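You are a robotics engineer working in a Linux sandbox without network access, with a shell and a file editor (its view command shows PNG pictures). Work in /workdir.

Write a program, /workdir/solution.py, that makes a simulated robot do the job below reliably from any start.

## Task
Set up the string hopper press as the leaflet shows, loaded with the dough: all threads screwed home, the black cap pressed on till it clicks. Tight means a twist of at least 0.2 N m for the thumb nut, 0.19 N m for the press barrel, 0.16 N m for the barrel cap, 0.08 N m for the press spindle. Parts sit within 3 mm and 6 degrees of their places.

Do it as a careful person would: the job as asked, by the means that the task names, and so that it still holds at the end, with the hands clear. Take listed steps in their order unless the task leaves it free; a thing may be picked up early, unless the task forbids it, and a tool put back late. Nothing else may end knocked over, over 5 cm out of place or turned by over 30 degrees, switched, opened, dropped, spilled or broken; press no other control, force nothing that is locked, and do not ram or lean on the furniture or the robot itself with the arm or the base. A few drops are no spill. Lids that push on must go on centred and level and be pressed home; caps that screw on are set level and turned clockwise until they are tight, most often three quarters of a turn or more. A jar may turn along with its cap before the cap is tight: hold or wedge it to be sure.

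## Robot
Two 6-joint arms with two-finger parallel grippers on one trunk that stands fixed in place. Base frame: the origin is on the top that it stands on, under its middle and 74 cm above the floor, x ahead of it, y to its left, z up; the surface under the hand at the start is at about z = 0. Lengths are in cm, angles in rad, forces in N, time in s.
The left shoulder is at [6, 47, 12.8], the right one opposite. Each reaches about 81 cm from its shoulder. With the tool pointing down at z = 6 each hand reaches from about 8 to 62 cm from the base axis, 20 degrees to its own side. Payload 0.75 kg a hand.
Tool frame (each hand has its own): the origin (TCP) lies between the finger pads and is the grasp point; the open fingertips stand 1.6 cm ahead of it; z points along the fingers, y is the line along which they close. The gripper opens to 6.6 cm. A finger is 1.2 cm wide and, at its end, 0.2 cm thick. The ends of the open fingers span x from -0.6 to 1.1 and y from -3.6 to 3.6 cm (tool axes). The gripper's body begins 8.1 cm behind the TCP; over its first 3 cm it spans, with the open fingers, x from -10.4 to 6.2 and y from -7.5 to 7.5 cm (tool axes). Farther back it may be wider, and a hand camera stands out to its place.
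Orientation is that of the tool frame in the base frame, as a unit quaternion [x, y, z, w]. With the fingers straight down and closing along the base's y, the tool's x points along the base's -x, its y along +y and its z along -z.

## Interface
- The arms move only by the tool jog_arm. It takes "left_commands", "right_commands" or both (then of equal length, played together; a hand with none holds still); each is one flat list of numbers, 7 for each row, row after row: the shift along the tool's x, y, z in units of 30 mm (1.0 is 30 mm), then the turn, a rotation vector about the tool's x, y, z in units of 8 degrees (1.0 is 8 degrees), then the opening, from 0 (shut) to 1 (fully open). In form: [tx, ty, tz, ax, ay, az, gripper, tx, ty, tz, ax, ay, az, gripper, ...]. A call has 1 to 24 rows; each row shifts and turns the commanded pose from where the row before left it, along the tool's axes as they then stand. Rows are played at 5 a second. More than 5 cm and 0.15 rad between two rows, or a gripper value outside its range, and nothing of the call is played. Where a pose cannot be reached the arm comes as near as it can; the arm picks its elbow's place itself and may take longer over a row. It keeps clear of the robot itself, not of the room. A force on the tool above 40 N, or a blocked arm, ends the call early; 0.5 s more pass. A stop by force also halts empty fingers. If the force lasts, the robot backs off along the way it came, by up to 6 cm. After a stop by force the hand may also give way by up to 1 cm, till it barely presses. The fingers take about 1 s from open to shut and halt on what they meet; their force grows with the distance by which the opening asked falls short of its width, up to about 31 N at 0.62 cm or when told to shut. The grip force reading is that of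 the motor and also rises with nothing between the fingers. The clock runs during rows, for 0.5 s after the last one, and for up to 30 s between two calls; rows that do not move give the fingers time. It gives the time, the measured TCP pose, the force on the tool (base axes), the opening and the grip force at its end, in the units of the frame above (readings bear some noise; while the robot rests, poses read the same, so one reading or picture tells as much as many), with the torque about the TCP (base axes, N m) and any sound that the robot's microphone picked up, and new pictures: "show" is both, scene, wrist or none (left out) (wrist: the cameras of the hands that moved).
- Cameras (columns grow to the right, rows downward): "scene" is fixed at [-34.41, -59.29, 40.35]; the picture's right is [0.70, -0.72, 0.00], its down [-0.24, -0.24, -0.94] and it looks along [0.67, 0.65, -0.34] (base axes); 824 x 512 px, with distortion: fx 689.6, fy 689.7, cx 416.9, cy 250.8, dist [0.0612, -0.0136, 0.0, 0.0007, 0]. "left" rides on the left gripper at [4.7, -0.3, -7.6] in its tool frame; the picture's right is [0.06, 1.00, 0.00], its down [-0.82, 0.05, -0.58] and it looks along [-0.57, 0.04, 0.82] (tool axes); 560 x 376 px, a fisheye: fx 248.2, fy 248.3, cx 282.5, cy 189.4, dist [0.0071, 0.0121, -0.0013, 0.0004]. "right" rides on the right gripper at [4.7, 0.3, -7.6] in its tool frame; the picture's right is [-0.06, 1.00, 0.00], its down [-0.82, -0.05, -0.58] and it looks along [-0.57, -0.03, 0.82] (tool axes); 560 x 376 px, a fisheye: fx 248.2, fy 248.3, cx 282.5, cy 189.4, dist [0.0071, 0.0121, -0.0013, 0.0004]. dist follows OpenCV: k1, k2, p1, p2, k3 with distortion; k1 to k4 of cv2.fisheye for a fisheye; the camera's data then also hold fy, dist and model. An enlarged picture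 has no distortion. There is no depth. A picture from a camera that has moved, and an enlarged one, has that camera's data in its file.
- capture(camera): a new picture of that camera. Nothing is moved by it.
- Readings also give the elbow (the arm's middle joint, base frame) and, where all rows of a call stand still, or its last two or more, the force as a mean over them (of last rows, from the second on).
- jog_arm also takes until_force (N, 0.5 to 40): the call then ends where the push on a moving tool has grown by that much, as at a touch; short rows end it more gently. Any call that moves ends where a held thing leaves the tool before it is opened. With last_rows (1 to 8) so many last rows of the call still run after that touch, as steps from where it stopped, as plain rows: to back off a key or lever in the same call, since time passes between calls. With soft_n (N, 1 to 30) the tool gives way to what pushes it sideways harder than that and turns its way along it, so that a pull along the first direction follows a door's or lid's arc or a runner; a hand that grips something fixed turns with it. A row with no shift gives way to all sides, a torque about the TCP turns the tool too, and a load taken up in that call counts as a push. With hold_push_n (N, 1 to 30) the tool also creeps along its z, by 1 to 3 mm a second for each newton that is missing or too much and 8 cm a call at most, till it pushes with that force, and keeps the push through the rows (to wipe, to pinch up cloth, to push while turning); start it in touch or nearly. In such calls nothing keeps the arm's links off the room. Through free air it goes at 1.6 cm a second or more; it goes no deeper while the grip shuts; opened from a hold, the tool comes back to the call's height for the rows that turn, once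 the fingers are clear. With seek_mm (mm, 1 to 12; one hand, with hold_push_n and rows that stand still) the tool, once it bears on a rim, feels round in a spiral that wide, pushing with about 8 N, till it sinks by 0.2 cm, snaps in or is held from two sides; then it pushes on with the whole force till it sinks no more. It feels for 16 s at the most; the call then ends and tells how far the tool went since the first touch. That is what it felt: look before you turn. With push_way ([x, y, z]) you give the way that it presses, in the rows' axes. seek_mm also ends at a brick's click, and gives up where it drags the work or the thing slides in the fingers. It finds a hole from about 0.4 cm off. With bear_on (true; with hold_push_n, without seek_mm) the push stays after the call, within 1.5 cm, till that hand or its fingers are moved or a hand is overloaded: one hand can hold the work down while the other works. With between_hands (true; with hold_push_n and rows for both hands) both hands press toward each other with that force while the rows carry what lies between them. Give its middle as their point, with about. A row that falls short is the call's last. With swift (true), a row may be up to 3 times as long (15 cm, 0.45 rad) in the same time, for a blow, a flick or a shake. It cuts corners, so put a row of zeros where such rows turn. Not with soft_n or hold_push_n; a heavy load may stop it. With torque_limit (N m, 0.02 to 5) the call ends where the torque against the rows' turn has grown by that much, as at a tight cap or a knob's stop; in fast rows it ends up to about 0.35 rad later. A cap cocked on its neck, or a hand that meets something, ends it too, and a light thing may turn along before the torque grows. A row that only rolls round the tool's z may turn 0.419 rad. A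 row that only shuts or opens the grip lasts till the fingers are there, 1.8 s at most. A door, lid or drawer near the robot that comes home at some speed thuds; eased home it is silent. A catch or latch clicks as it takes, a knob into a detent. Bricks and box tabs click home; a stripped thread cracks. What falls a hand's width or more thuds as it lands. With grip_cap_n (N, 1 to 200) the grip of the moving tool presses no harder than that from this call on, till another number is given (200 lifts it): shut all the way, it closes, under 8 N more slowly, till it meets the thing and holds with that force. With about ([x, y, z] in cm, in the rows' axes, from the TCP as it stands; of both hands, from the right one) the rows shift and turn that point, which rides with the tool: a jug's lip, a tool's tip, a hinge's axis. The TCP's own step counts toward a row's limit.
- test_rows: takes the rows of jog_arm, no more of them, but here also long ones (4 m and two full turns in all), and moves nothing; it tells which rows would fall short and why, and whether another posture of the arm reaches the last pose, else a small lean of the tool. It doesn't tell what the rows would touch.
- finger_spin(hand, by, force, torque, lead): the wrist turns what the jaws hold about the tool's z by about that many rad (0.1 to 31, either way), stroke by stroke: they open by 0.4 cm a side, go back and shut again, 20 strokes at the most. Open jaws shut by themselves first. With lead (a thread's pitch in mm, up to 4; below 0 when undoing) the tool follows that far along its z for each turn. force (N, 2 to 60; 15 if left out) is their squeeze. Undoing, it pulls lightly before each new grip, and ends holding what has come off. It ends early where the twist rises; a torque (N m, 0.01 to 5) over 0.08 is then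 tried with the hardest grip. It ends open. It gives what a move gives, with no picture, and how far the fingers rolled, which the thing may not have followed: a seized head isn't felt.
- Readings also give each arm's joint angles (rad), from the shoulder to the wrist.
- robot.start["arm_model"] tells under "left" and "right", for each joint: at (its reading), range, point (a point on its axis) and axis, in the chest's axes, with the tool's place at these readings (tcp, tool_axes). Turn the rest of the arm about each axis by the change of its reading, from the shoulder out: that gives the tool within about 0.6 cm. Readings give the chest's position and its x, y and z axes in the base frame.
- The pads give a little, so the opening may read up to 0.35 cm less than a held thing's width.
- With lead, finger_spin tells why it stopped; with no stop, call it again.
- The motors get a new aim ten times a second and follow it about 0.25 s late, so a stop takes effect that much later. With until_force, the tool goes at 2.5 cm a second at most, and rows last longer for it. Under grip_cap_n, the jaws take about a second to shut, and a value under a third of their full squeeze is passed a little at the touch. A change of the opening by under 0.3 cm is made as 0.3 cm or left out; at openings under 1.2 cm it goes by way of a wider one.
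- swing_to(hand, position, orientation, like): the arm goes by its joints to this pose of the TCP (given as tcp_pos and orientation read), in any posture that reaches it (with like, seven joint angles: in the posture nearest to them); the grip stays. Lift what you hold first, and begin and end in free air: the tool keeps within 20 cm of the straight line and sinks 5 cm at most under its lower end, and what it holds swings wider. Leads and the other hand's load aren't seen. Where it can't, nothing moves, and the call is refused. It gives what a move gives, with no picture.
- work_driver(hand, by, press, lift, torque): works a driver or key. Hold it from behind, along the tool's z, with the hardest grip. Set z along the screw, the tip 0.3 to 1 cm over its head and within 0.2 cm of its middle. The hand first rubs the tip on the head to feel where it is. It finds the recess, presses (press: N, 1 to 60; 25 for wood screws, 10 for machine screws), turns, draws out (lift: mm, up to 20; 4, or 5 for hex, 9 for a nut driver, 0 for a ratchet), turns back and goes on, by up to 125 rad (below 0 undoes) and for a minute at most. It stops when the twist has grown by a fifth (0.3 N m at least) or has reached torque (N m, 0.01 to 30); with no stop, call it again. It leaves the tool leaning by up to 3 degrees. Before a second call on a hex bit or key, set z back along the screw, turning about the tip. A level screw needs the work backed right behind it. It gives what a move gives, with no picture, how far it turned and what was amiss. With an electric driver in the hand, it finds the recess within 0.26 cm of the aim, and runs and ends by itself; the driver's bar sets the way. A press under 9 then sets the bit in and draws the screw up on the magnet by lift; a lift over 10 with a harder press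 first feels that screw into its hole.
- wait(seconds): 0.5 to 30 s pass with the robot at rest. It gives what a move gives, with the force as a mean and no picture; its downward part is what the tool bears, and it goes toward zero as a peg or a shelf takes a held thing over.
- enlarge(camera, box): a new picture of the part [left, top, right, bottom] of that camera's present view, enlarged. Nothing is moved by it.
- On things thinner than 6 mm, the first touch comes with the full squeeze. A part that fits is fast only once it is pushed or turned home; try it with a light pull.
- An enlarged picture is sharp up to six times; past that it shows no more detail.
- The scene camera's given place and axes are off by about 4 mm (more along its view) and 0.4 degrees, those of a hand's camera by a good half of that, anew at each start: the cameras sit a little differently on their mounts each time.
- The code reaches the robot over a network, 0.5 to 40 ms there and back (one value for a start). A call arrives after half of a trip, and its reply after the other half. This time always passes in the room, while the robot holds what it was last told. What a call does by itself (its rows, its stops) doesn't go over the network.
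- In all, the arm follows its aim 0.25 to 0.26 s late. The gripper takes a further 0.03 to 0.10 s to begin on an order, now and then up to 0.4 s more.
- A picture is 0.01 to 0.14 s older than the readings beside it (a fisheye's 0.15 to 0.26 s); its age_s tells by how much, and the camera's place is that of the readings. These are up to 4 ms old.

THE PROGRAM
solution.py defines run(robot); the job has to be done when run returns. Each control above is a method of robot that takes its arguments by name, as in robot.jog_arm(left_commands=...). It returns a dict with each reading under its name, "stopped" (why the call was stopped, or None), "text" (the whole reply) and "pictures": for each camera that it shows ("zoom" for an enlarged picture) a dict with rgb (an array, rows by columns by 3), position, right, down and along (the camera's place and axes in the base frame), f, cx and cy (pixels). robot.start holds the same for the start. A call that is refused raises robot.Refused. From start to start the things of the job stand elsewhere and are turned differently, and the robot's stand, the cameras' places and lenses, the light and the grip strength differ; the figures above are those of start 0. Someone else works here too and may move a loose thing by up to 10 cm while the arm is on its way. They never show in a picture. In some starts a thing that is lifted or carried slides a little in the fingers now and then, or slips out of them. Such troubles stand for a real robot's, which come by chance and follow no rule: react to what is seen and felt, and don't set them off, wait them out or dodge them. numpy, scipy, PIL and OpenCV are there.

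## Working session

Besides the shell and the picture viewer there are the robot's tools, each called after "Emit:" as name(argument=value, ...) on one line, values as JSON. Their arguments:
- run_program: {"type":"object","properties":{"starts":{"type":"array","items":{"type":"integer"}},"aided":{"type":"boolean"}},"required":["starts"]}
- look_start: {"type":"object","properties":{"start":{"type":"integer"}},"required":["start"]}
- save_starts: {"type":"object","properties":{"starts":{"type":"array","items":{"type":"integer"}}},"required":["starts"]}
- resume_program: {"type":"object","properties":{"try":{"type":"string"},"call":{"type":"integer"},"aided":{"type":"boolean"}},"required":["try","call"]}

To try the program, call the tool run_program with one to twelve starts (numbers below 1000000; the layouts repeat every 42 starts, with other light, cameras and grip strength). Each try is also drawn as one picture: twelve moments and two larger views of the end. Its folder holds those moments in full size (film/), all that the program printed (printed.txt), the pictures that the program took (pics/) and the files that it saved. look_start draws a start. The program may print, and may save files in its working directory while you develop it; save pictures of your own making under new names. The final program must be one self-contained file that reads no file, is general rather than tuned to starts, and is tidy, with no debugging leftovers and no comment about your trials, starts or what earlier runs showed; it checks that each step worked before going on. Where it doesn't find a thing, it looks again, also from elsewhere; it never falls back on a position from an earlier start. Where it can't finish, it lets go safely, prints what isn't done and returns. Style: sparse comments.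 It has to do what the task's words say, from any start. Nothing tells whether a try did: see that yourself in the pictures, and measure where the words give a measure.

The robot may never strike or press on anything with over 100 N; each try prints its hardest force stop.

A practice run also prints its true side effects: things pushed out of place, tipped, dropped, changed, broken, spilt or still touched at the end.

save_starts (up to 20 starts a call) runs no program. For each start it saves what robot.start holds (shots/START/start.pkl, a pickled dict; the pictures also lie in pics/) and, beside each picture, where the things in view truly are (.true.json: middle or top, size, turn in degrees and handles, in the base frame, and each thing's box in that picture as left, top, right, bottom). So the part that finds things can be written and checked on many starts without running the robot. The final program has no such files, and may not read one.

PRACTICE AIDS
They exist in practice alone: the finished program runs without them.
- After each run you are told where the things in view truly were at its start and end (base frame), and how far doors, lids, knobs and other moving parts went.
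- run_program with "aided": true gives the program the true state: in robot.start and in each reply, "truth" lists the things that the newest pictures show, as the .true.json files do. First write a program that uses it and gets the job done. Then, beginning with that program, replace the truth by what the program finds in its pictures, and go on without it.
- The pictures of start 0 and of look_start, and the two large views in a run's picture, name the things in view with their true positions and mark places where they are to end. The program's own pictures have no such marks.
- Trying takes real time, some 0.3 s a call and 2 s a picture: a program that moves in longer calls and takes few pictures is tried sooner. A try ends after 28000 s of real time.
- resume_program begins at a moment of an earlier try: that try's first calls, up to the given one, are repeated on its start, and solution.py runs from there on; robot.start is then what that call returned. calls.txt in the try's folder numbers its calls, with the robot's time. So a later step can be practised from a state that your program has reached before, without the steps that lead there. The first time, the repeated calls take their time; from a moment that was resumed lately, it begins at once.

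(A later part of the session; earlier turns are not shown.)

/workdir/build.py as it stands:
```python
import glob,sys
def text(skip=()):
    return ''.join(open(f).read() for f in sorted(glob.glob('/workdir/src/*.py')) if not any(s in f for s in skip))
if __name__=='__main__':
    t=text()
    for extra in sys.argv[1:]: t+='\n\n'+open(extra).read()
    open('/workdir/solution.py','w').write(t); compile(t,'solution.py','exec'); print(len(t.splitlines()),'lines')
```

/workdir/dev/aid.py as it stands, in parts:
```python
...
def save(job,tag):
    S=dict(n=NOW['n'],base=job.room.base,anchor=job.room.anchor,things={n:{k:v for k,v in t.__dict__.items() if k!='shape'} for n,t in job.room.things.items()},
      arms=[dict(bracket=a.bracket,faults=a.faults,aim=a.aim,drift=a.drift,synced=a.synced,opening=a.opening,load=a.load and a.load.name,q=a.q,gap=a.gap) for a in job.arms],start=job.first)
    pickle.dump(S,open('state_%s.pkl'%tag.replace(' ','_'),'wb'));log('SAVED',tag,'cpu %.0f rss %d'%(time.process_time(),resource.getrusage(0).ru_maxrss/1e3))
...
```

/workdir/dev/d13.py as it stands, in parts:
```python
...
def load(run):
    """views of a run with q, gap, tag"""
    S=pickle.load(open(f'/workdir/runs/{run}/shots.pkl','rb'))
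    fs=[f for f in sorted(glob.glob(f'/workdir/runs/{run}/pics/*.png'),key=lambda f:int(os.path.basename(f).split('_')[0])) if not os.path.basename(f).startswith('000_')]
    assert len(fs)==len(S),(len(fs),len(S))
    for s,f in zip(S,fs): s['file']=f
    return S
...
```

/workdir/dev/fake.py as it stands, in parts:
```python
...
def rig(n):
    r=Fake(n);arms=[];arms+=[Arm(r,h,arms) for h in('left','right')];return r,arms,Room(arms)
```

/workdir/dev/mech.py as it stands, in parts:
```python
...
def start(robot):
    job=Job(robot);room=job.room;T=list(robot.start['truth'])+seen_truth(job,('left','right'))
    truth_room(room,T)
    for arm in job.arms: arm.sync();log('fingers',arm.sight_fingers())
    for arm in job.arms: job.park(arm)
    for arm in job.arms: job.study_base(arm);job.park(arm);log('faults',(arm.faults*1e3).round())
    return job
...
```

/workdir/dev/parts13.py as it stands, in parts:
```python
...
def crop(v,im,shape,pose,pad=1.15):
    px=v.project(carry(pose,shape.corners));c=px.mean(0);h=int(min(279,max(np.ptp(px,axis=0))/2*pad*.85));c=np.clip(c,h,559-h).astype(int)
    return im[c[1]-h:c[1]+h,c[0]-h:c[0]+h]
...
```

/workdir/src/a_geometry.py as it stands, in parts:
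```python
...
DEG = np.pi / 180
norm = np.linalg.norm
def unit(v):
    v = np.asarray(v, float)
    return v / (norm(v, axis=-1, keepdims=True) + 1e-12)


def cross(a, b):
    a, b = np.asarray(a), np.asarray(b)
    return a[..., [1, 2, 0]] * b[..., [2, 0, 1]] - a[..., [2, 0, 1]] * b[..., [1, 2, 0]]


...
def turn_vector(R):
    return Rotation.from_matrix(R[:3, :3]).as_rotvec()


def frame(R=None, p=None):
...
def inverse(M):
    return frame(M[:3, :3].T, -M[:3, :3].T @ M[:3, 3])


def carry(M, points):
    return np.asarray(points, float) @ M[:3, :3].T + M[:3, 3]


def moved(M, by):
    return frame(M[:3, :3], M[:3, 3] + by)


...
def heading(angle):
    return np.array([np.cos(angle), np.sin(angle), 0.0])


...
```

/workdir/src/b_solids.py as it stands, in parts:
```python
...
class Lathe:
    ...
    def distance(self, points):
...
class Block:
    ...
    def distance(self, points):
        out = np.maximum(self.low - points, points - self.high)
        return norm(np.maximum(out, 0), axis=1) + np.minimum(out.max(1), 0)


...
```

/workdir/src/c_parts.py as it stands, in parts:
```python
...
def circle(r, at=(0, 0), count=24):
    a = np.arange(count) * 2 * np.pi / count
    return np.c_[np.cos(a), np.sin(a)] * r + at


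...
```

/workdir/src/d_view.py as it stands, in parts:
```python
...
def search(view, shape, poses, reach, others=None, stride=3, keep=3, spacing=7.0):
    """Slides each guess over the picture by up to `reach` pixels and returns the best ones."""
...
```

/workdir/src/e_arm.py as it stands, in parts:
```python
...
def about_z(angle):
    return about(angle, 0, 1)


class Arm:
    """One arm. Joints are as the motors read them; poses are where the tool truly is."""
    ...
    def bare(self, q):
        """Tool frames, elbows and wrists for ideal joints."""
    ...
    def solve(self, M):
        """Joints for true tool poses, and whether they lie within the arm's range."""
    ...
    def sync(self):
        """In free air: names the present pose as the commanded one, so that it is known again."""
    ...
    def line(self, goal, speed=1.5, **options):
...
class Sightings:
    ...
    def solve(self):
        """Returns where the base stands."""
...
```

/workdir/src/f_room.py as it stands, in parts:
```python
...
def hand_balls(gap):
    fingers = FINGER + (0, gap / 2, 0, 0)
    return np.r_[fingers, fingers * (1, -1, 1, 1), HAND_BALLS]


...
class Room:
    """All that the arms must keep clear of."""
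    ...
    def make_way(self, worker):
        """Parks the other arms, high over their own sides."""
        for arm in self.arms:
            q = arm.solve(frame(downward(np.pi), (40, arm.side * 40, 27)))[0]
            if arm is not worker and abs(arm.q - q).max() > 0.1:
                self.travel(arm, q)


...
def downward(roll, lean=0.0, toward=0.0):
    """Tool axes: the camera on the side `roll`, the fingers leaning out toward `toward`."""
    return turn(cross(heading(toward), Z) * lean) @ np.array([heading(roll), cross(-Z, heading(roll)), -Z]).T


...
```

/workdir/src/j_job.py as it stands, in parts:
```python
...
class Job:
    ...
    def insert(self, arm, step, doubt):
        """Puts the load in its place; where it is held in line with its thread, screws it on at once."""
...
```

View /tmp/m.png

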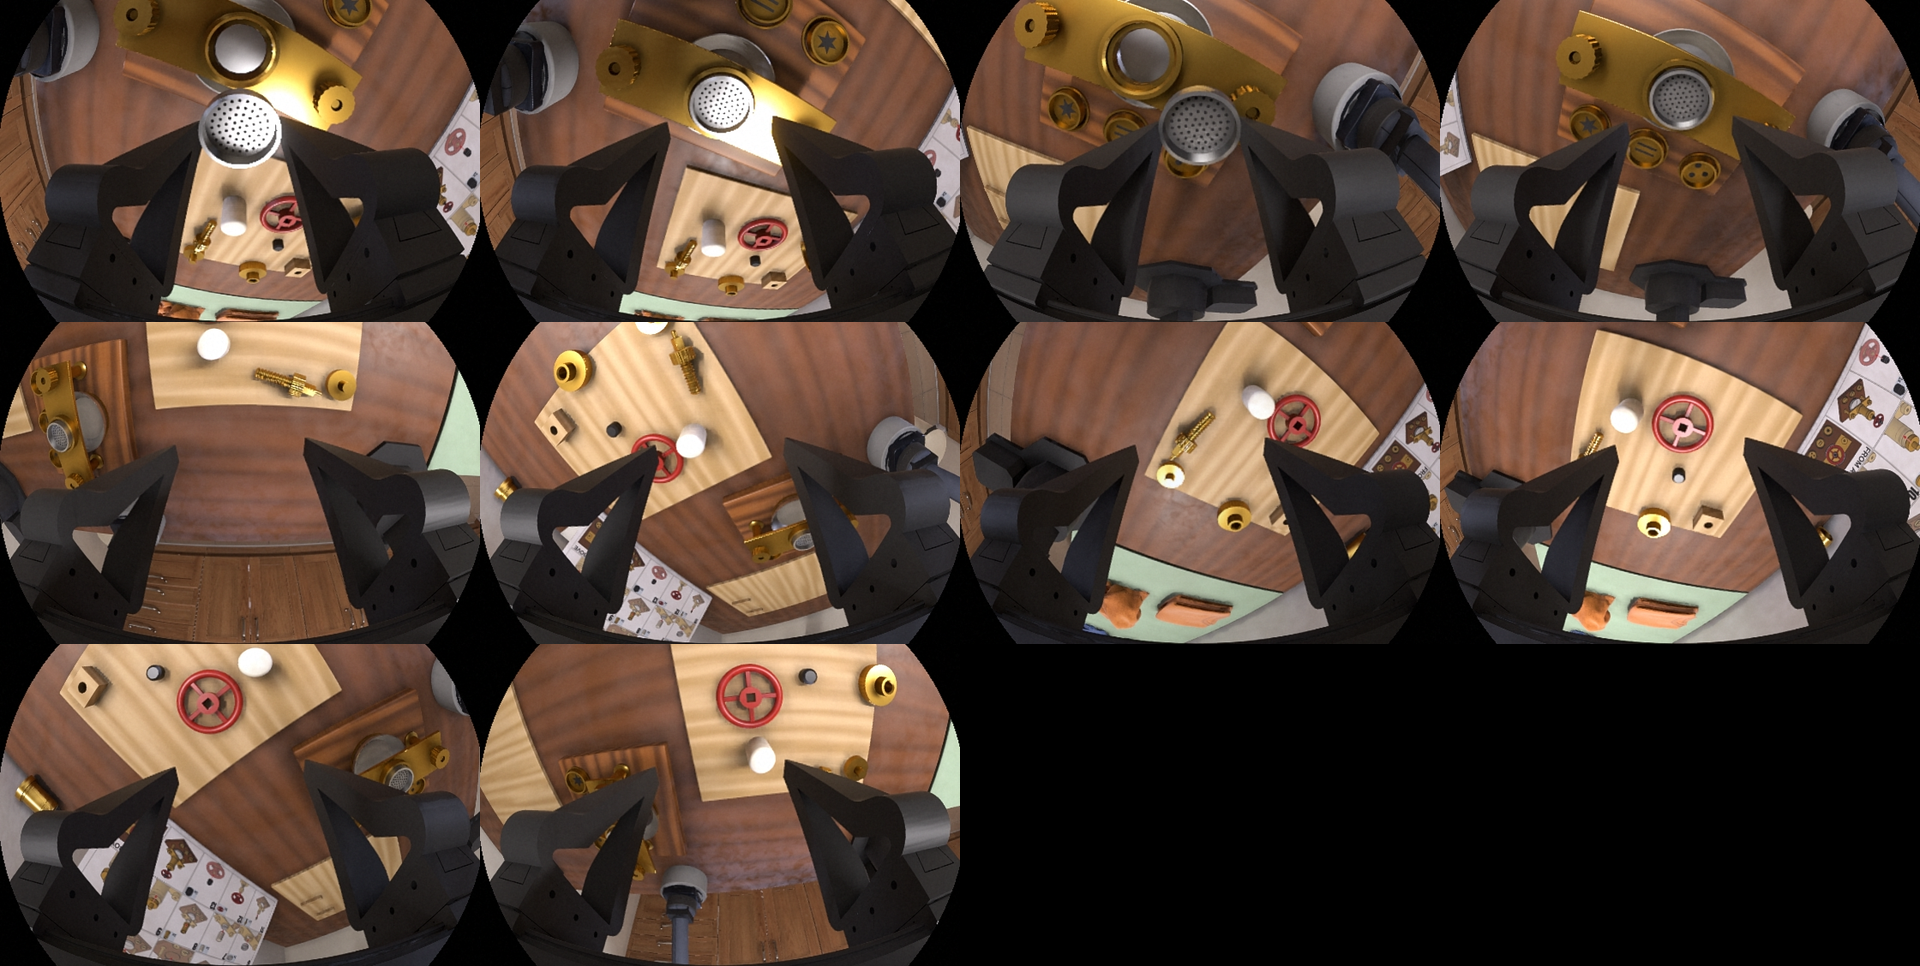

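```bash
cd /workdir && python - <<'E'
from PIL import Image
import glob
fs=sorted(glob.glob('runs/024_start11/film/*.png'))[2:7]+['runs/024_start11/pics/870_right.png']
W=Image.new('RGB',(1800,800))
for k,f in enumerate(fs):
    im=Image.open(f);w,h=im.size
    im=im.crop((w*.48,h*.42,w*.9,h*.88)) if k<5 else im.crop((190,170,400,330))
    W.paste(im.resize((600,400),Image.BICUBIC),(k%3*600,k//3*400))
W.save('/tmp/m.png')
E
```

```text
(no output)
```

View /tmp/m.png

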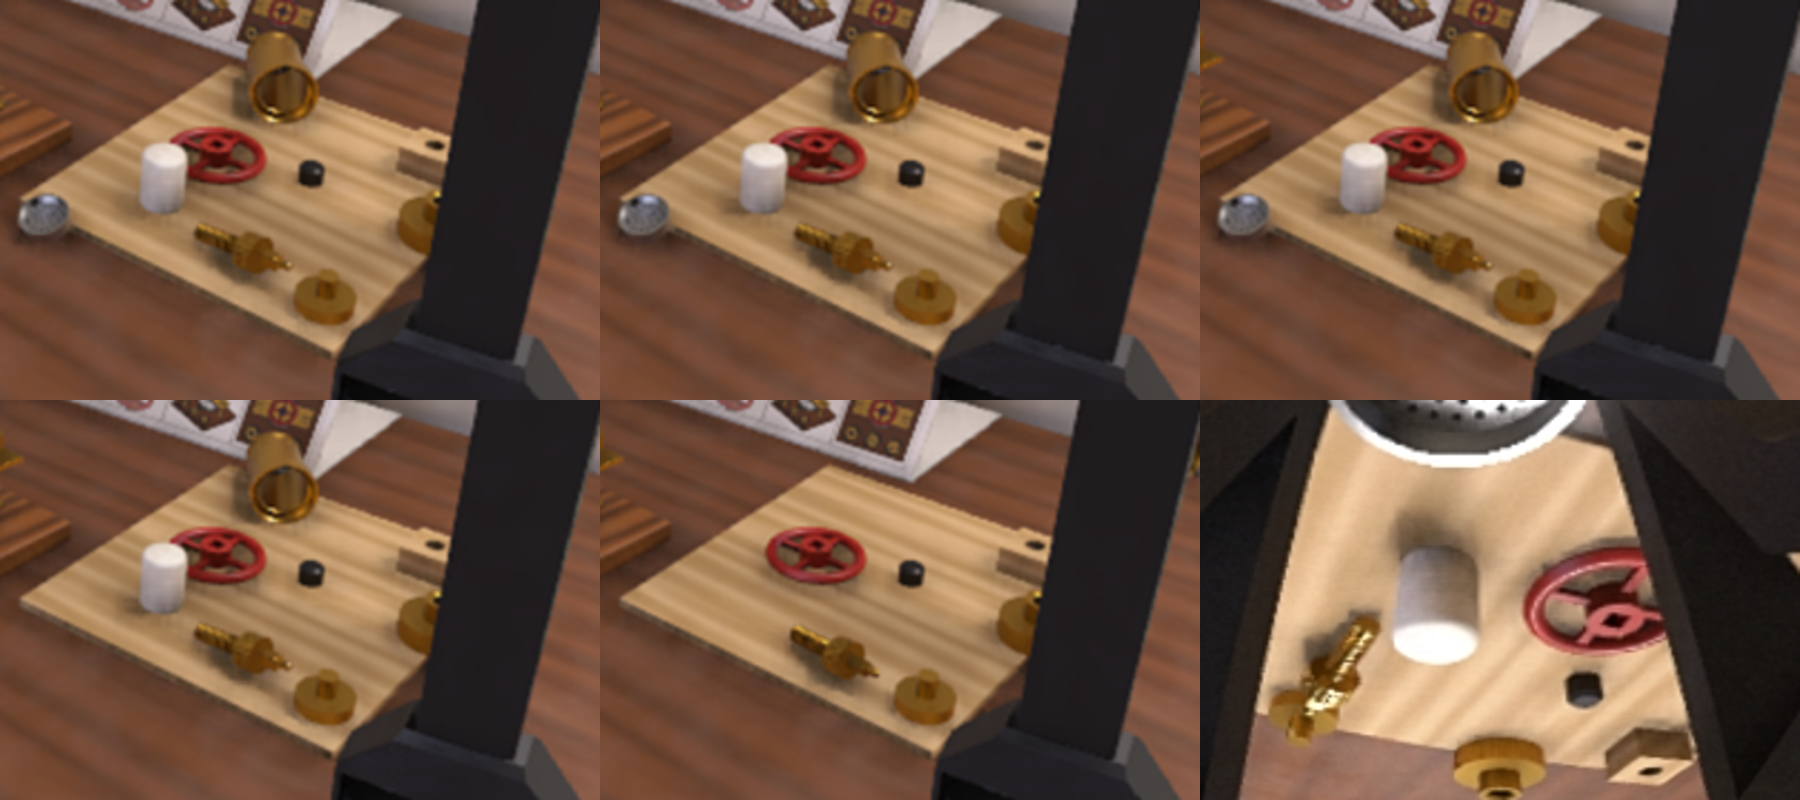

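```bash
cd /workdir && grep -E "found (barrel|spindle)|study (barrel|spindle)" runs/024_start0/log.txt | cut -c1-170; awk '/===== barrel/,/===== piston/' runs/024_start0/log.txt | cut -c1-150; awk '/===== spindle/,/verify/' runs/024_start0/log.txt | cut -c1-150
```

```text
  197 #158 found spindle 1.35 [ 20. -32.   2.] ERR [-0.16 -0.22  0.29] tilt 69/68
  197 #158 found barrel 1.26 [ 45. -15.   3.] ERR [ 0.54 -0.54 -0.24] tilt 92/94
 1224 #938 study barrel r 0.41 n845 [-0.54 -0.17  0.48] [0.1 1.  0.6] ERR [-0.   -0.67  0.16] tilt 93/94
 1607 #1244 study spindle r 0.40 n402 [-0.06 -0.14  0.01] [ 8.2 14.1  3.2] ERR [-0.24 -0.28  0.34] tilt 68/68
 1638 #1266 found spindle 1.20 [ 20. -32.   2.] ERR [-0.21 -0.36  0.28] tilt 69/68
 1653 #1275 study spindle r 0.41 n406 [0.01 0.13 0.02] [-4.8 -9.6 -4.2] ERR [-0.22 -0.25  0.34] tilt 68/68
 1680 #1289 study spindle r 0.38 n641 [ 0.    0.   -0.03] [ 8.4 13.6  6.4] ERR [-0.22 -0.26  0.34] tilt 68/68
 1704 #1303 study spindle r 0.39 n640 [-0.    0.04 -0.03] [0.5 1.3 0.6] ERR [-0.22 -0.22  0.3 ] tilt 68/68
 1726 #1316 study spindle r 0.55 n349 [ 0.01 -0.01  0.09] [-11.1 -19.4  -9.1] ERR [-0.21 -0.24  0.4 ] tilt 68/68
 1211 #930 ===== barrel
 1211 #930 SAVED barrel cpu 126 rss 401
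 1224 #938 study barrel r 0.41 n845 [-0.54 -0.17  0.48] [0.1 1.  0.6] ERR [-0.   -0.67  0.16] tilt 93/94
 1236 #944 barrel r 0.68 n540 [ 0.1  -0.06  0.12] [0.1 0.4 0.1] ERR [ 0.09 -0.72  0.25] tilt 93/94
 1245 #953 grip r off [-0.08  0.03 -0.1 ] [ 0.  -0.3  0.3] gap 4.77 sq 30.5 F [0. 0. 0.]
 1248 #956 held barrel r 0.68 n511 [-0.03  0.03 -0.03] [ 0.1 -0.   0.3] 
 1248 #956 held barrel r 0.68 n510 [-0.03  0.03 -0.03] [ 0.2 -0.   0.3] 
 1256 #960 station r 0.52 n240 [ 0.06 -0.01  0.06] [0.8 0.6 0.4] ERR [-0.14 -0.32 -0.04] tilt 0/0 dyaw -1
 1256 #961 mate r 0.63 n339 [ 0.    0.12 -0.03] [-0.  -0.1 -0.1] 
 1256 #962 held barrel r 0.69 n504 [-0.  0.  0.] [0.  0.1 0. ] 
 1256 #962 held barrel r 0.69 n504 [-0.  0.  0.] [0.  0.1 0. ] 
 1264 #970 held barrel r 0.64 n503 [0. 0. 0.] [ 0.  0. -0.] 
 1264 #970 held barrel r 0.64 n503 [0. 0. 0.] [ 0.  0. -0.] 
 1277 #980 sink r off [0.08 0.12 0.41] [ 0.4 -0.2 -0. ] gap 4.77 sq 30.6 F [-0. -2.  5.] 0.05
 1278 #981 sink r off [0.12 0.15 0.3 ] [ 0.5  0.6 -0.6] gap 4.77 sq 31.3 F [1. 1. 9.] 0.3
 1281 #982 sink r off [-0.04  0.01  0.05] [ 0.3 -0.1  0.1] gap 4.77 sq 31.3 F [ 9. 10. -2.] 0.3
 1286 #987 station r 0.51 n325 [ 0.22 -0.17  0.23] [-0.4 -1.2 -0.7] ERR [-0.01 -0.46  0.19] tilt 1/0 dyaw -1
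 1286 #988 mate r 0.46 n482 [ 0.02 -0.03 -0.02] [ 0.  -0.1 -0.3] 
 1286 #988 seat barrel r 0.64 n437 [-0.08  0.25 -0.22] [-0.6  1.  -0. ] ERR [ 0.33 -0.28 -0.02] tilt 1/0
 1286 #988 verify r [0.59 0.48 0.26 0.  ] [-0.29 -0.04 -0.22]
 1297 #993 station l 0.42 n813 [-0.37  0.32 -0.13] [ 0.   1.3 -0.1] ERR [-0.24 -0.16  0.04] tilt 0/0 dyaw -1
 1300 #997 regrip l 0.43 n975 [-0.06  0.07  0.12] [ 0.2  0.1 -0. ] 
 1304 #1000 centred l off [-0.03 -0.01 -0.11] [-0.   0.  -0.2] gap 6.12 sq 0.0 F [-1.  4. -3.]
 1311 #1004 stroke [0.] z 16.17 q5 0.00 T -0.01 gap 4.74 sq 30 [ 3. -7.  0.]
 1316 #1006 stroke [0.] z 16.00 q5 2.84 T 0.02 gap 4.74 sq 31 [-0.  4.  7.]
 1316 #1006 height [0.49 0.9 ] z 16.00 q5 2.84 T 0.02 gap 4.74 sq 31 [-0.  4.  7.]
 1323 #1012 regrip l 0.63 n962 [ 0.01 -0.05 -0.01] [-0.1  0.1 -0. ] 
 1325 #1014 centred l off [ 0.   -0.02 -0.06] [-0.  -0.1 -0.1] gap 6.12 sq 0.2 F [-2.  8. -2.]
 1331 #1018 stroke [0.] z 15.90 q5 -0.01 T 0.07 gap 4.74 sq 31 [-1.  6.  5.]
 1336 #1020 stroke [0.] z 15.79 q5 2.84 T 0.06 gap 4.74 sq 31 [ 1. -0.  6.]
 1336 #1020 height [0.23 1.8 ] z 15.79 q5 2.84 T 0.06 gap 4.74 sq 31 [ 1. -0.  6.]
 1343 #1026 regrip l 0.59 n974 [-0.02  0.01  0.12] [-0.   0.1  0. ] 
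 1346 #1029 centred l off [-0.01 -0.02  0.1 ] [-0.1 -0.  -0.2] gap 6.15 sq 0.0 F [ 2. -3.  4.]
 1353 #1033 stroke [0.] z 15.98 q5 -0.01 T 0.05 gap 4.71 sq 31 [ 1. -0.  8.]
 1357 #1035 stroke [0.] z 15.86 q5 2.84 T 0.05 gap 4.71 sq 30 [ 2. -4. 15.]
 1357 #1035 height [0.13 2.71] z 15.86 q5 2.84 T 0.05 gap 4.71 sq 30 [ 2. -4. 15.]
 1363 #1041 regrip l 0.57 n969 [-0.03  0.08  0.04] [-0.1 -0.  -0. ] 
 1364 #1042 centred l off [-0.04 -0.04  0.05] [-0.3  0.   0.1] gap 6.09 sq 0.0 F [0. 1. 1.]
 1369 #1046 stroke [1.] z 15.80 q5 -1.21 T -0.28 gap 4.77 sq 31 [-1.  3.  0.]
 1370 #1047 tighten [1.] z 15.80 q5 -1.22 T -0.04 gap 4.77 sq 31 [-2.  6. -1.]
 1371 #1048 tighten [2.] z 15.80 q5 -1.21 T 0.30 gap 4.77 sq 30 [-1.  2.  1.]
 1371 #1049 tighten [3.] z 15.80 q5 -1.19 T 0.31 gap 4.77 sq 31 [-2.  5. -0.]
 1372 #1050 tighten [4.] z 15.80 q5 -1.16 T 0.35 gap 4.77 sq 31 [-2.  3. -1.]
 1373 #1051 tighten [5.] z 15.79 q5 -1.14 T 0.37 gap 4.77 sq 31 [ 0. -5.  3.]
 1374 #1052 tighten [6.] z 15.80 q5 -1.12 T 0.38 gap 4.77 sq 31 [-1.  5.  0.]
 1374 #1053 tighten [7.] z 15.79 q5 -1.09 T 0.41 gap 4.77 sq 31 [ 2. -5.  3.]
 1375 #1054 tighten [8.] z 15.80 q5 -1.07 T 0.43 gap 4.77 sq 31 [-3.  6. -2.]
 1376 #1055 tighten [9.] z 15.79 q5 -1.05 T 0.36 gap 4.77 sq 31 [ 2. -3.  5.]
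 1377 #1056 tighten [10.] z 15.80 q5 -1.02 T 0.38 gap 4.77 sq 31 [-1.  0.  1.]
 1377 #1057 tighten [11.] z 15.81 q5 -1.00 T 0.38 gap 4.77 sq 31 [-2.  6. -1.]
 1378 #1058 tighten [12.] z 15.80 q5 -0.98 T 0.55 gap 4.77 sq 31 [ 2. -4.  4.]
 1379 #1059 height [0.08 2.97] z 15.77 q5 -0.98 T -0.09 gap 4.77 sq 31 [-2.  5. -0.]
 1384 #1065 station l 0.45 n511 [ 0.01 -0.03 -0.  ] [0.5 0.2 0.5] ERR [-0.22 -0.22  0.04] tilt 0/0 dyaw -1
 1384 #1066 mate l 0.39 n1194 [ 0.05 -0.03 -0.02] [-0.  -0.   0.2] 
 1384 #1066 seat barrel l 0.60 n453 [-0.03  0.09  0.09] [-0.5 -0.3  0. ] ERR [ 0.3  -0.27  0.04] tilt 0/0
 1384 #1066 verify l [0.28 0.2  0.12 0.  ] [-0.12 -0.06  0.09]
 1384 #1066 ===== piston
 1594 #1236 ===== spindle
 1594 #1236 SAVED spindle cpu 134 rss 401
 1607 #1244 study spindle r 0.40 n402 [-0.06 -0.14  0.01] [ 8.2 14.1  3.2] ERR [-0.24 -0.28  0.34] tilt 68/68
 1638 #1266 found spindle 1.20 [ 20. -32.   2.] ERR [-0.21 -0.36  0.28] tilt 69/68
 1638 #1266 looks 2 cpu 139
 1653 #1275 study spindle r 0.41 n406 [0.01 0.13 0.02] [-4.8 -9.6 -4.2] ERR [-0.22 -0.25  0.34] tilt 68/68
 1668 #1281 spindle r 0.28 n209 [ 0.05  0.03 -0.18] [0.3 0.3 0.3] ERR [-0.17 -0.22  0.17] tilt 68/68
 1668 #1281 TROUBLE the spindle is not where it was
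 1680 #1289 study spindle r 0.38 n641 [ 0.    0.   -0.03] [ 8.4 13.6  6.4] ERR [-0.22 -0.26  0.34] tilt 68/68
 1692 #1295 spindle r 0.28 n192 [ 0.09  0.03 -0.07] [1.9 3.8 2.3] ERR [-0.15 -0.21  0.26] tilt 68/68
 1692 #1295 TROUBLE the spindle is not where it was
 1704 #1303 study spindle r 0.39 n640 [-0.    0.04 -0.03] [0.5 1.3 0.6] ERR [-0.22 -0.22  0.3 ] tilt 68/68
 1714 #1308 spindle r 0.24 n184 [ 0.07 -0.04 -0.09] [3.  5.4 2.9] ERR [-0.16 -0.25  0.2 ] tilt 68/68
 1714 #1308 TROUBLE the spindle is not where it was
 1726 #1316 study spindle r 0.55 n349 [ 0.01 -0.01  0.09] [-11.1 -19.4  -9.1] ERR [-0.21 -0.24  0.4 ] tilt 68/68
 1736 #1321 spindle r 0.35 n172 [ 0.07  0.02 -0.21] [ -7.1 -12.4  -5.5] ERR [-0.16 -0.21  0.19] tilt 68/68
 1742 #1327 grip r off [ 0.1   0.1  -0.11] [ 0.3 -0.1  0.3] gap 2.70 sq 31.1 F [-1. -0. -0.]
 1745 #1330 held spindle r 0.44 n202 [-0.11 -0.    0.12] [-0.3 -1.   6.5] 
 1745 #1330 held spindle r 0.44 n202 [-0.13  0.01  0.17] [-1.1 -1.   9.7] 
 1750 #1333 station r 0.45 n500 [-0.04 -0.19 -0.16] [ 0.1 -0.2  0.1] ERR [-0.28 -0.22 -0.31] tilt 1/0 dyaw -1
 1750 #1334 mate r 0.58 n332 [0.06 0.02 0.19] [-0. -0.  0.] 
 1750 #1335 held spindle r 0.40 n184 [ 0.01  0.02 -0.01] [-0.5 -0.  -0.1] 
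 1750 #1335 held spindle r 0.42 n183 [ 0.02  0.02 -0.03] [-0.8 -0.2  0.8] 
 1763 #1347 sink r off [-0.    0.01 -0.02] [ 0.1 -0.   0.2] gap 2.70 sq 31.1 F [-1. -0.  8.] 0.05
 1768 #1352 station r 0.47 n470 [0.   0.03 0.12] [-0.   0.1 -0.1] ERR [-0.27 -0.19 -0.19] tilt 1/0 dyaw -1
 1768 #1353 mate r 0.51 n938 [ 0.03 -0.04  0.05] [-0.1 -0.   0.3] 
 1768 #1353 seat spindle r 0.33 n141 [-0.    0.02  0.01] [ 0.2 -0.1 -3.3] ERR [ 0.16 -0.31 -0.1 ] tilt 1/0 dyaw 4
 1768 #1353 verify r [0.02 0.02 0.03 0.  ] [-0.01 -0.01  0.01]
```

```bash
cd /workdir && cat > dev/m_probe.py <<'E'
def run(robot):
    import pickle
    arms=[];arms+=[Arm(robot,h,arms) for h in('left','right')];room=Room(arms);rng=np.random.default_rng(int(abs(robot.start['left_tcp_pos'][0])*100));out=[]
    arm=arms[int(abs(robot.start['left_tcp_pos'][0])*100)%2]
    room.make_way(None);arm.sync();here=arm.bare(arm.aim)[0]
    def row(A,B):
        s=inverse(A)@B;return [*(s[:3,3]/3),*(turn_vector(s)/(8*DEG)),1.0]
    n=0
    while len(out)<260:
        a=-arm.side*rng.uniform(0,130)*DEG;R=downward(rng.uniform(0,7),rng.choice([0,0,15,30,45,55,70])*DEG,rng.uniform(0,7));z=rng.choice([1.5,2.5,4,6,9,12,16,22,30])
        P=np.array([frame(R,arm.shoulder*(1,1,0)+r*heading(a)+z*Z) for r in np.arange(30,8.5,-1.)])
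        q,ok=arm.solve(P)
        if not ok[:6].all() or abs(q[0,5]-arm.q[5])>2.9 or abs(np.diff(q[:6],axis=0)).max()>.3: continue
        k=np.argmin(np.r_[ok,False]);P=P[:k];q=q[:k]
        mid=arm.bare((arm.q+q[0])/2)[0];Q=[here,mid,*P]
        try: r=robot.test_rows(**{arm.hand+'_commands':np.ravel([row(A,B) for A,B in zip(Q,Q[1:])]).tolist()})
        except robot.Refused as e: r=dict(text='REFUSED '+str(e))
        out.append((arm.hand,P,q,r['text']))
        pickle.dump(out,open('probe.pkl','wb'))
E
python - <<'E'
import pickle
for n in range(6): print(n,int(abs(pickle.load(open(f'/workdir/shots/{n}/start.pkl','rb'))['left_tcp_pos'][0])*100)%2)
E
python build.py dev/aid.py dev/m_probe.py
```

```text
0 0
1 0
2 1
3 1
4 1
5 0
2507 lines
```

Emit:
run_program(starts=[0,1,2], aided=true)

```text
start 0: the program ran to its end; ended at 12 s after 264 calls; force stops 0; side effects: none; picture: runs/025_start0/film.png
truly, at the start (base frame, cm): press base middle [29.8, 6.9, 4.5], turned -94.0 degrees; steel saucer middle [35.3, 46.9, 1.9], turned -170.0 degrees; press bridge middle [46.0, 37.5, 2.6], turned -90.0 degrees; steel disc middle [27.2, -33.9, 1.5], turned 85.0 degrees; star disc middle [5.6, 30.9, 0.6], turned 0.0 degrees; ribbon disc middle [13.3, 21.5, 0.6], turned 101.0 degrees; noodle disc middle [26.4, 32.4, 1.5], turned -112.0 degrees; dough roll middle [36.8, -25.1, 3.3], turned 2.0 degrees; press piston middle [38.2, -35.7, 2.1], turned 51.0 degrees; hand wheel middle [35.2, -16.5, 1.7], turned -90.0 degrees; thumb nut middle [33.5, 31.5, 1.8], turned 90.0 degrees; thumb nut middle [42.7, 25.1, 1.8], turned -3.0 degrees; press barrel middle [44.4, -14.0, 3.6], turned 49.0 degrees; barrel cap middle [51.2, -23.2, 2.4], turned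 133.0 degrees; press spindle middle [20.2, -31.5, 2.1], turned -166.0 degrees; wheel cap middle [19.5, -22.2, 1.2], turned -180.0 degrees
truly, at the end (base frame, cm): press base middle [29.8, 6.9, 4.5], turned -94.0 degrees; steel saucer middle [35.3, 46.9, 1.9], turned -170.0 degrees; press bridge middle [46.0, 37.5, 2.6], turned -90.0 degrees; steel disc middle [27.2, -33.9, 1.5], turned 85.0 degrees; star disc middle [5.6, 30.9, 0.6], turned 0.0 degrees; ribbon disc middle [13.3, 21.5, 0.6], turned 101.0 degrees; noodle disc middle [26.4, 32.4, 1.5], turned -112.0 degrees; dough roll middle [36.8, -25.1, 3.3], turned 2.0 degrees; press piston middle [38.2, -35.7, 2.1], turned 51.0 degrees; hand wheel middle [35.2, -16.5, 1.7], turned -90.0 degrees; thumb nut middle [33.5, 31.5, 1.8], turned 90.0 degrees; thumb nut middle [42.7, 25.1, 1.8], turned -3.0 degrees; press barrel middle [44.4, -14.0, 3.6], turned 49.0 degrees; barrel cap middle [51.2, -23.2, 2.4], turned 133.0 degrees; press spindle middle [20.2, -31.5, 2.1], turned -166.0 degrees; wheel cap middle [19.5, -22.2, 1.2], turned -180.0 degrees

start 1: the program ran to its end; ended at 17 s after 264 calls; force stops 0; side effects: none; picture: runs/025_start1/film.png
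truly, at the start (base frame, cm): press base middle [35.8, -4.1, 4.5], turned -97.0 degrees; steel saucer middle [28.7, 37.9, 1.9], turned -122.0 degrees; press bridge middle [46.0, 27.5, 2.6], turned -90.0 degrees; steel disc middle [33.5, -45.3, 1.4], turned -25.0 degrees; star disc middle [9.0, 21.7, 0.6], turned -31.0 degrees; ribbon disc middle [13.5, 31.7, 0.6], turned -40.0 degrees; noodle disc middle [27.3, 14.4, 1.5], turned -69.0 degrees; dough roll middle [15.9, -35.9, 1.6], turned 88.0 degrees; press piston middle [24.5, -44.8, 2.3], turned -167.0 degrees; hand wheel middle [47.1, -33.5, 1.7], turned -175.0 degrees; thumb nut middle [34.6, 22.1, 1.8], turned 117.0 degrees; thumb nut middle [43.4, 13.1, 1.8], turned -167.0 degrees; press barrel middle [39.1, -23.1, 3.6], turned 157.0 degrees; barrel cap middle [20.6, -23.1, 2.6], turned 145.0 degrees; press spindle middle [21.2, -30.8, 2.2], turned -106.0 degrees; wheel cap middle [28.0, -23.4, 1.7], turned 62.0 degrees
truly, at the end (base frame, cm): press base middle [35.8, -4.1, 4.5], turned -97.0 degrees; steel saucer middle [28.7, 37.9, 1.9], turned -122.0 degrees; press bridge middle [46.0, 27.5, 2.6], turned -90.0 degrees; steel disc middle [33.5, -45.3, 1.4], turned -25.0 degrees; star disc middle [9.0, 21.7, 0.6], turned -31.0 degrees; ribbon disc middle [13.5, 31.7, 0.6], turned -40.0 degrees; noodle disc middle [27.3, 14.4, 1.5], turned -69.0 degrees; dough roll middle [15.9, -35.9, 1.6], turned 88.0 degrees; press piston middle [24.5, -44.8, 2.3], turned -167.0 degrees; hand wheel middle [47.1, -33.5, 1.7], turned -175.0 degrees; thumb nut middle [34.6, 22.1, 1.8], turned 117.0 degrees; thumb nut middle [43.4, 13.1, 1.8], turned -167.0 degrees; press barrel middle [39.1, -23.1, 3.6], turned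 157.0 degrees; barrel cap middle [20.6, -23.1, 2.6], turned 145.0 degrees; press spindle middle [21.2, -30.8, 2.2], turned -106.0 degrees; wheel cap middle [28.0, -23.4, 1.7], turned 62.0 degrees

start 2: the program ran to its end; ended at 11 s after 264 calls; force stops 0; side effects: none; picture: runs/025_start2/film.png
truly, at the start (base frame, cm): press base middle [41.2, 7.4, 4.5], turned -91.0 degrees; steel saucer middle [34.5, 42.0, 1.9], turned -90.0 degrees; press bridge middle [46.0, 37.5, 2.6], turned -90.0 degrees; steel disc middle [22.8, -9.7, 1.5], turned 123.0 degrees; star disc middle [22.2, 44.4, 1.5], turned 77.0 degrees; ribbon disc middle [23.1, 23.0, 1.5], turned 124.0 degrees; noodle disc middle [3.9, 22.0, 0.6], turned 108.0 degrees; dough roll middle [22.9, -18.5, 3.3], turned 5.0 degrees; press piston middle [21.7, -30.8, 2.3], turned 57.0 degrees; hand wheel middle [34.0, -11.7, 1.7], turned -11.0 degrees; thumb nut middle [38.9, 30.8, 1.8], turned -117.0 degrees; thumb nut middle [36.5, 25.1, 1.8], turned 102.0 degrees; press barrel middle [44.4, -11.4, 3.6], turned -127.0 degrees; barrel cap middle [30.2, -27.3, 2.6], turned -70.0 degrees; press spindle middle [32.8, -45.7, 1.3], turned -76.0 degrees; wheel cap middle [40.8, -31.6, 1.7], turned -73.0 degrees
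truly, at the end (base frame, cm): press base middle [41.2, 7.4, 4.5], turned -91.0 degrees; steel saucer middle [34.5, 42.0, 1.9], turned -90.0 degrees; press bridge middle [46.0, 37.5, 2.6], turned -90.0 degrees; steel disc middle [22.8, -9.7, 1.5], turned 123.0 degrees; star disc middle [22.2, 44.4, 1.5], turned 77.0 degrees; ribbon disc middle [23.1, 23.0, 1.5], turned 124.0 degrees; noodle disc middle [3.9, 22.0, 0.6], turned 108.0 degrees; dough roll middle [22.9, -18.5, 3.3], turned 5.0 degrees; press piston middle [21.7, -30.8, 2.3], turned 57.0 degrees; hand wheel middle [34.0, -11.7, 1.7], turned -11.0 degrees; thumb nut middle [38.9, 30.8, 1.8], turned -117.0 degrees; thumb nut middle [36.5, 25.1, 1.8], turned 102.0 degrees; press barrel middle [44.4, -11.4, 3.6], turned -127.0 degrees; barrel cap middle [30.2, -27.3, 2.6], turned -70.0 degrees; press spindle middle [32.8, -45.7, 1.3], turned -76.0 degrees; wheel cap middle [40.8, -31.6, 1.7], turned -73.0 degrees
```

```bash
cd /workdir && python - <<'E'
import pickle,glob,re,collections
C=collections.Counter()
for f in glob.glob('runs/025_start*/probe.pkl'):
    D=pickle.load(open(f,'rb'))
    for h,P,q,t in D:
        for m in set(re.sub(r'[-\d.]+','#',x) for x in re.split(r'[;\n(]',t)): C[m[:110]]+=1
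for k,v in C.most_common(25): print(v,k)
for h,P,q,t in D[:4]: print(len(P),t[:700]);print()
E
```

```text
520  short by # cm and # rad
519 row #: the arm would meet the robot's body
439  no clear posture reaches the last pose from here)
260 every row is in reach
80  it does with the tool turned by [#, #, #] rad about the base axes)
80  no clear posture reaches the last pose from here
49 left hand would fall short: row #, #, #, #, #, #, #, # 
45 left hand would fall short: row #, #, #, #, #, # 
45 left hand would fall short: row #, #, #, #, #, #, # 
37 right hand would fall short: row #, #, #, #, #, # 
36 left hand would fall short: row #, #, #, #, # 
34 left hand would fall short: row #, #, #, # 
30 left hand would fall short: row # 
28 left hand would fall short: row #, #, #, #, #, #, #, #, # 
27 right hand would fall short: row #, #, #, #, #, #, # 
23 left hand would fall short: row #, #, # 
21 right hand would fall short: row #, #, #, #, #, #, #, # 
15 left hand would fall short: row #, # 
15 right hand would fall short: row #, #, #, #, # 
14 left hand would fall short: row #, #, #, #, #, #, #, #, #, # 
13 right hand would fall short: row #, #, #, #, #, #, #, #, # 
11 right hand would fall short: row #, #, #, # 
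11 right hand would fall short: row #, #, #, #, #, #, #, #, #, # 
9 right hand would fall short: row #, #, # 
8 left hand would fall short: row #, #, #, #, #, #, #, #, #, #, #, # 
22 left hand would fall short: row 21, 22, 23 (row 21: the arm would meet the robot's body; short by 0.9 cm and 0.0 rad; no clear posture reaches the last pose from here)

20 every row is in reach

22 left hand would fall short: row 14, 15, 16, 17, 18, 19, 20, 21, 22, 23 (row 14: the arm would meet the robot's body; short by 0.9 cm and 0.0 rad; no clear posture reaches the last pose from here)

22 left hand would fall short: row 19, 20, 21, 22, 23 (row 19: the arm would meet the robot's body; short by 0.6 cm and 0.0 rad; no clear posture reaches the last pose from here; it does with the tool turned by [0.175, 0.175, 0.454] rad about the base axes)
```

```bash
cd /workdir && cat > dev/selfc.py <<'E'
from fake import *
import re
r,arms,room=rig(0);A={a.hand:a for a in arms}
B=[];FREE=[]
for f in sorted(glob.glob('/workdir/runs/025_start*/probe.pkl')):
    for h,P,q,t in pickle.load(open(f,'rb')):
        m=re.search(r"\(row (\d+): the arm would meet the robot's body; short by ([\d.]+) cm",t)
        a=A[h]
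        if m:
            k=int(m[1])-2
            if k<1: continue
            s=min(float(m[2]),1);M=moved(P[k],s*(P[k-1,:3,3]-P[k,:3,3]));B.append((h,a.solve(M)[0]));FREE+=[(h,x) for x in q[:k][-3:]]
        elif 'every row' in t: FREE+=[(h,x) for x in q[-3:]]
def parts(h,q,balls):
    a=A[h];M,el,wr=a.bare(q);p=carry(M,balls[:,:3]);rr=balls[:,3]
    foot=room.trunk.distance(p,20.)-rr
    up=unit(el-a.shoulder);al=(p-a.shoulder)@up;arm=norm(cross(p-a.shoulder,up),axis=1)-rr-4+99*(al<0)+99*(rr<=1.2)
    return foot,arm,p
if __name__=='__main__':
    balls=hand_balls(6.6);out=[]
    for h,q in B:
        foot,arm,p=parts(h,q,balls);k=np.minimum(foot,arm).argmin();a=A[h]
        loc=(p[k]-a.shoulder*(1,1,0))@about_z(q[0]);out.append((min(foot[k],arm[k]),foot[k]<arm[k],*balls[k],*loc,q[1],q[2],q[4]))
    out=np.array(out);print(len(out),np.percentile(out[:,0],[0,5,25,50,75,95,100]))
    for key in sorted(set(map(tuple,out[:,1:6].round(1)))):
        s=(out[:,1:6].round(1)==key).all(1)
        if s.sum()>3: print(np.array(key),s.sum(),np.percentile(out[s,0],[0,50,90,100]).round(1),'at',out[s,6:9].mean(0).round(0))
    c=np.array([min(x.min() for x in parts(h,q,balls)[:2]) for h,q in FREE]);print('free',np.percentile(c,[0,5,25,50]))
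E
python dev/selfc.py
```

```text
508 [-2.846 -1.538  0.814  2.04   3.061  3.801  4.3  ]
[  0.   -9.6  -1.  -11.8   2. ] 4 [0.1 0.9 1.6 1.7] at [ 4. -2. 21.]
[  1.   -9.6  -1.  -11.8   2. ] 29 [-2.8  1.7  3.6  3.7] at [10. -2. 11.]
[  1.   -9.6   1.  -11.8   2. ] 44 [-2.7  1.1  3.2  4.2] at [ 9.  2. 12.]
[ 1.  -1.9 -5.2 -6.7  1.2] 6 [1.2 2.3 3.4 4. ] at [ 9.  2. 15.]
[ 1.  -1.9  5.2 -6.7  1.2] 6 [1.5 2.4 2.5 2.6] at [10. -1. 16.]
[ 1.  -1.5  5.2 -5.3  1.2] 5 [-0.2  1.4  3.3  3.5] at [ 8. -2. 15.]
[  1.   -1.2  -6.  -10.    2. ] 17 [-2.3  3.1  3.8  4.1] at [11.  1. 13.]
[  1.   -1.2   6.  -10.    2. ] 13 [-0.7  2.4  3.5  3.7] at [11. -1. 13.]
[ 1.  -1.1  5.  -4.   1.2] 4 [-1.4  0.2  2.6  3.5] at [ 6. -4. 14.]
[ 1.  -0.8 -4.7 -2.9  1. ] 5 [-2.1 -0.5  1.4  2.1] at [ 6.  1. 12.]
[ 1.  -0.8  4.7 -2.9  1. ] 8 [-1.3 -0.9  3.2  3.6] at [ 8. -2.  9.]
[ 1.  -0.7 -4.5 -2.   0.8] 6 [-1.8 -1.7  1.3  3.7] at [ 7.  1. 12.]
[ 1.  -0.7  4.5 -2.   0.8] 5 [-1.6 -1.5 -1.3 -1.3] at [ 5. -1. 14.]
[ 1.  -0.5 -3.5  1.5  0.1] 24 [0.  2.7 3.8 4. ] at [11.  1.  6.]
[ 1.  -0.5  3.5  1.5  0.1] 18 [-0.2  3.1  4.   4.2] at [11. -1.  6.]
[ 1.  -0.5  4.3 -1.3  0.7] 5 [0.4 3.  3.5 3.5] at [13.  1.  2.]
[  1.    0.    0.  -20.5   3.6] 9 [0.3 2.8 3.6 3.9] at [12.  0. 16.]
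[ 1.   0.4 -3.5  1.5  0.1] 4 [0.9 1.4 2.2 2.3] at [10.  3.  5.]
[ 1.   0.6 -3.5  1.5  0.1] 4 [1.3 1.7 2.3 2.4] at [10.  5.  4.]
[ 1.   0.9 -3.5  1.5  0.1] 25 [-0.3  2.9  4.   4.2] at [10. -1.  5.]
[1.  0.9 3.5 1.5 0.1] 24 [0.2 2.3 3.7 4.3] at [10.  1.  6.]
[1.  1.1 3.7 0.6 0.3] 4 [1.6 1.7 1.9 1.9] at [12.  3.  2.]
[  1.    1.2  -6.  -10.    2. ] 20 [-1.   2.7  3.6  3.8] at [10.  0. 12.]
[ 1.   1.2  3.9 -0.2  0.5] 4 [1.5 2.6 3.3 3.3] at [13.  2.  2.]
[  1.    1.2   6.  -10.    2. ] 18 [-1.   2.5  3.4  3.4] at [ 9.  0. 15.]
[ 1.   1.5 -4.5 -2.   0.8] 8 [-1.7 -0.7  2.7  3. ] at [ 7. -2. 10.]
[ 1.   1.8 -5.  -4.   1.2] 9 [-1.1  3.   3.8  3.9] at [10.  1.  9.]
[ 1.   1.8  5.  -4.   1.2] 7 [1.2 3.1 3.4 3.6] at [11. -2.  7.]
[ 1.   2.2 -5.2 -5.3  1.2] 7 [-0.1  2.2  3.3  3.6] at [11.  0. 11.]
[ 1.   2.2  5.2 -5.3  1.2] 14 [0.5 2.3 3.5 3.8] at [10.  1. 10.]
[ 1.   2.4 -5.2 -6.7  1.2] 6 [1.9 2.3 3.  3.1] at [10. -3. 12.]
[ 1.   2.4  5.2 -6.7  1.2] 7 [0.7 2.1 2.9 3.2] at [ 9.  1. 12.]
[ 1.   5.2  0.  -8.   1.4] 54 [-2.   1.3  3.2  4. ] at [ 9. -0. 12.]
free [-2.845 -0.701  1.555  3.329]
```

```bash
cd /workdir && cat > /tmp/p.py <<'E'
import sys;sys.path.insert(0,'/workdir/dev')
from selfc import *
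balls=hand_balls(6.6);im=np.full((700,1500,3),255,np.uint8)
for h,q in B:
    a=A[h];foot,arm,p=parts(h,q,balls);c=np.minimum(foot,arm);k=c.argmin()
    if c[k]<2.2: continue
    loc=p[k]-a.shoulder*(1,1,0);loc[:2]-=unit(loc[:2])*balls[k,3];col=(255,0,0) if balls[k,2]>-3 else (0,160,0) if balls[k,2]>-7.5 else (0,0,255) if abs(balls[k,1])>2 else (200,0,200) if balls[k,0]>4 else (0,0,0)
    cv2.circle(im,(int(250+loc[0]*20),int(350+loc[1]*a.side*20)),3,col,-1)
    w=loc@about_z(q[0]);cv2.circle(im,(int(600+w[0]*20),int(350+w[1]*20)),3,col,-1)
    cv2.circle(im,(int(1000+norm(w[:2])*20),int(680-w[2]*20)),3,col,-1)
for x in(250,600): cv2.circle(im,(x,350),200,(200,200,200),1)
for r in range(0,20,2): cv2.line(im,(1000+r*20,0),(1000+r*20,700),(220,220,220));cv2.line(im,(1000,680-r*40),(1400,680-r*40),(220,220,220))
Image.fromarray(im).save('/tmp/m.png')
E
python /tmp/p.py
```

```text
(no output)
```

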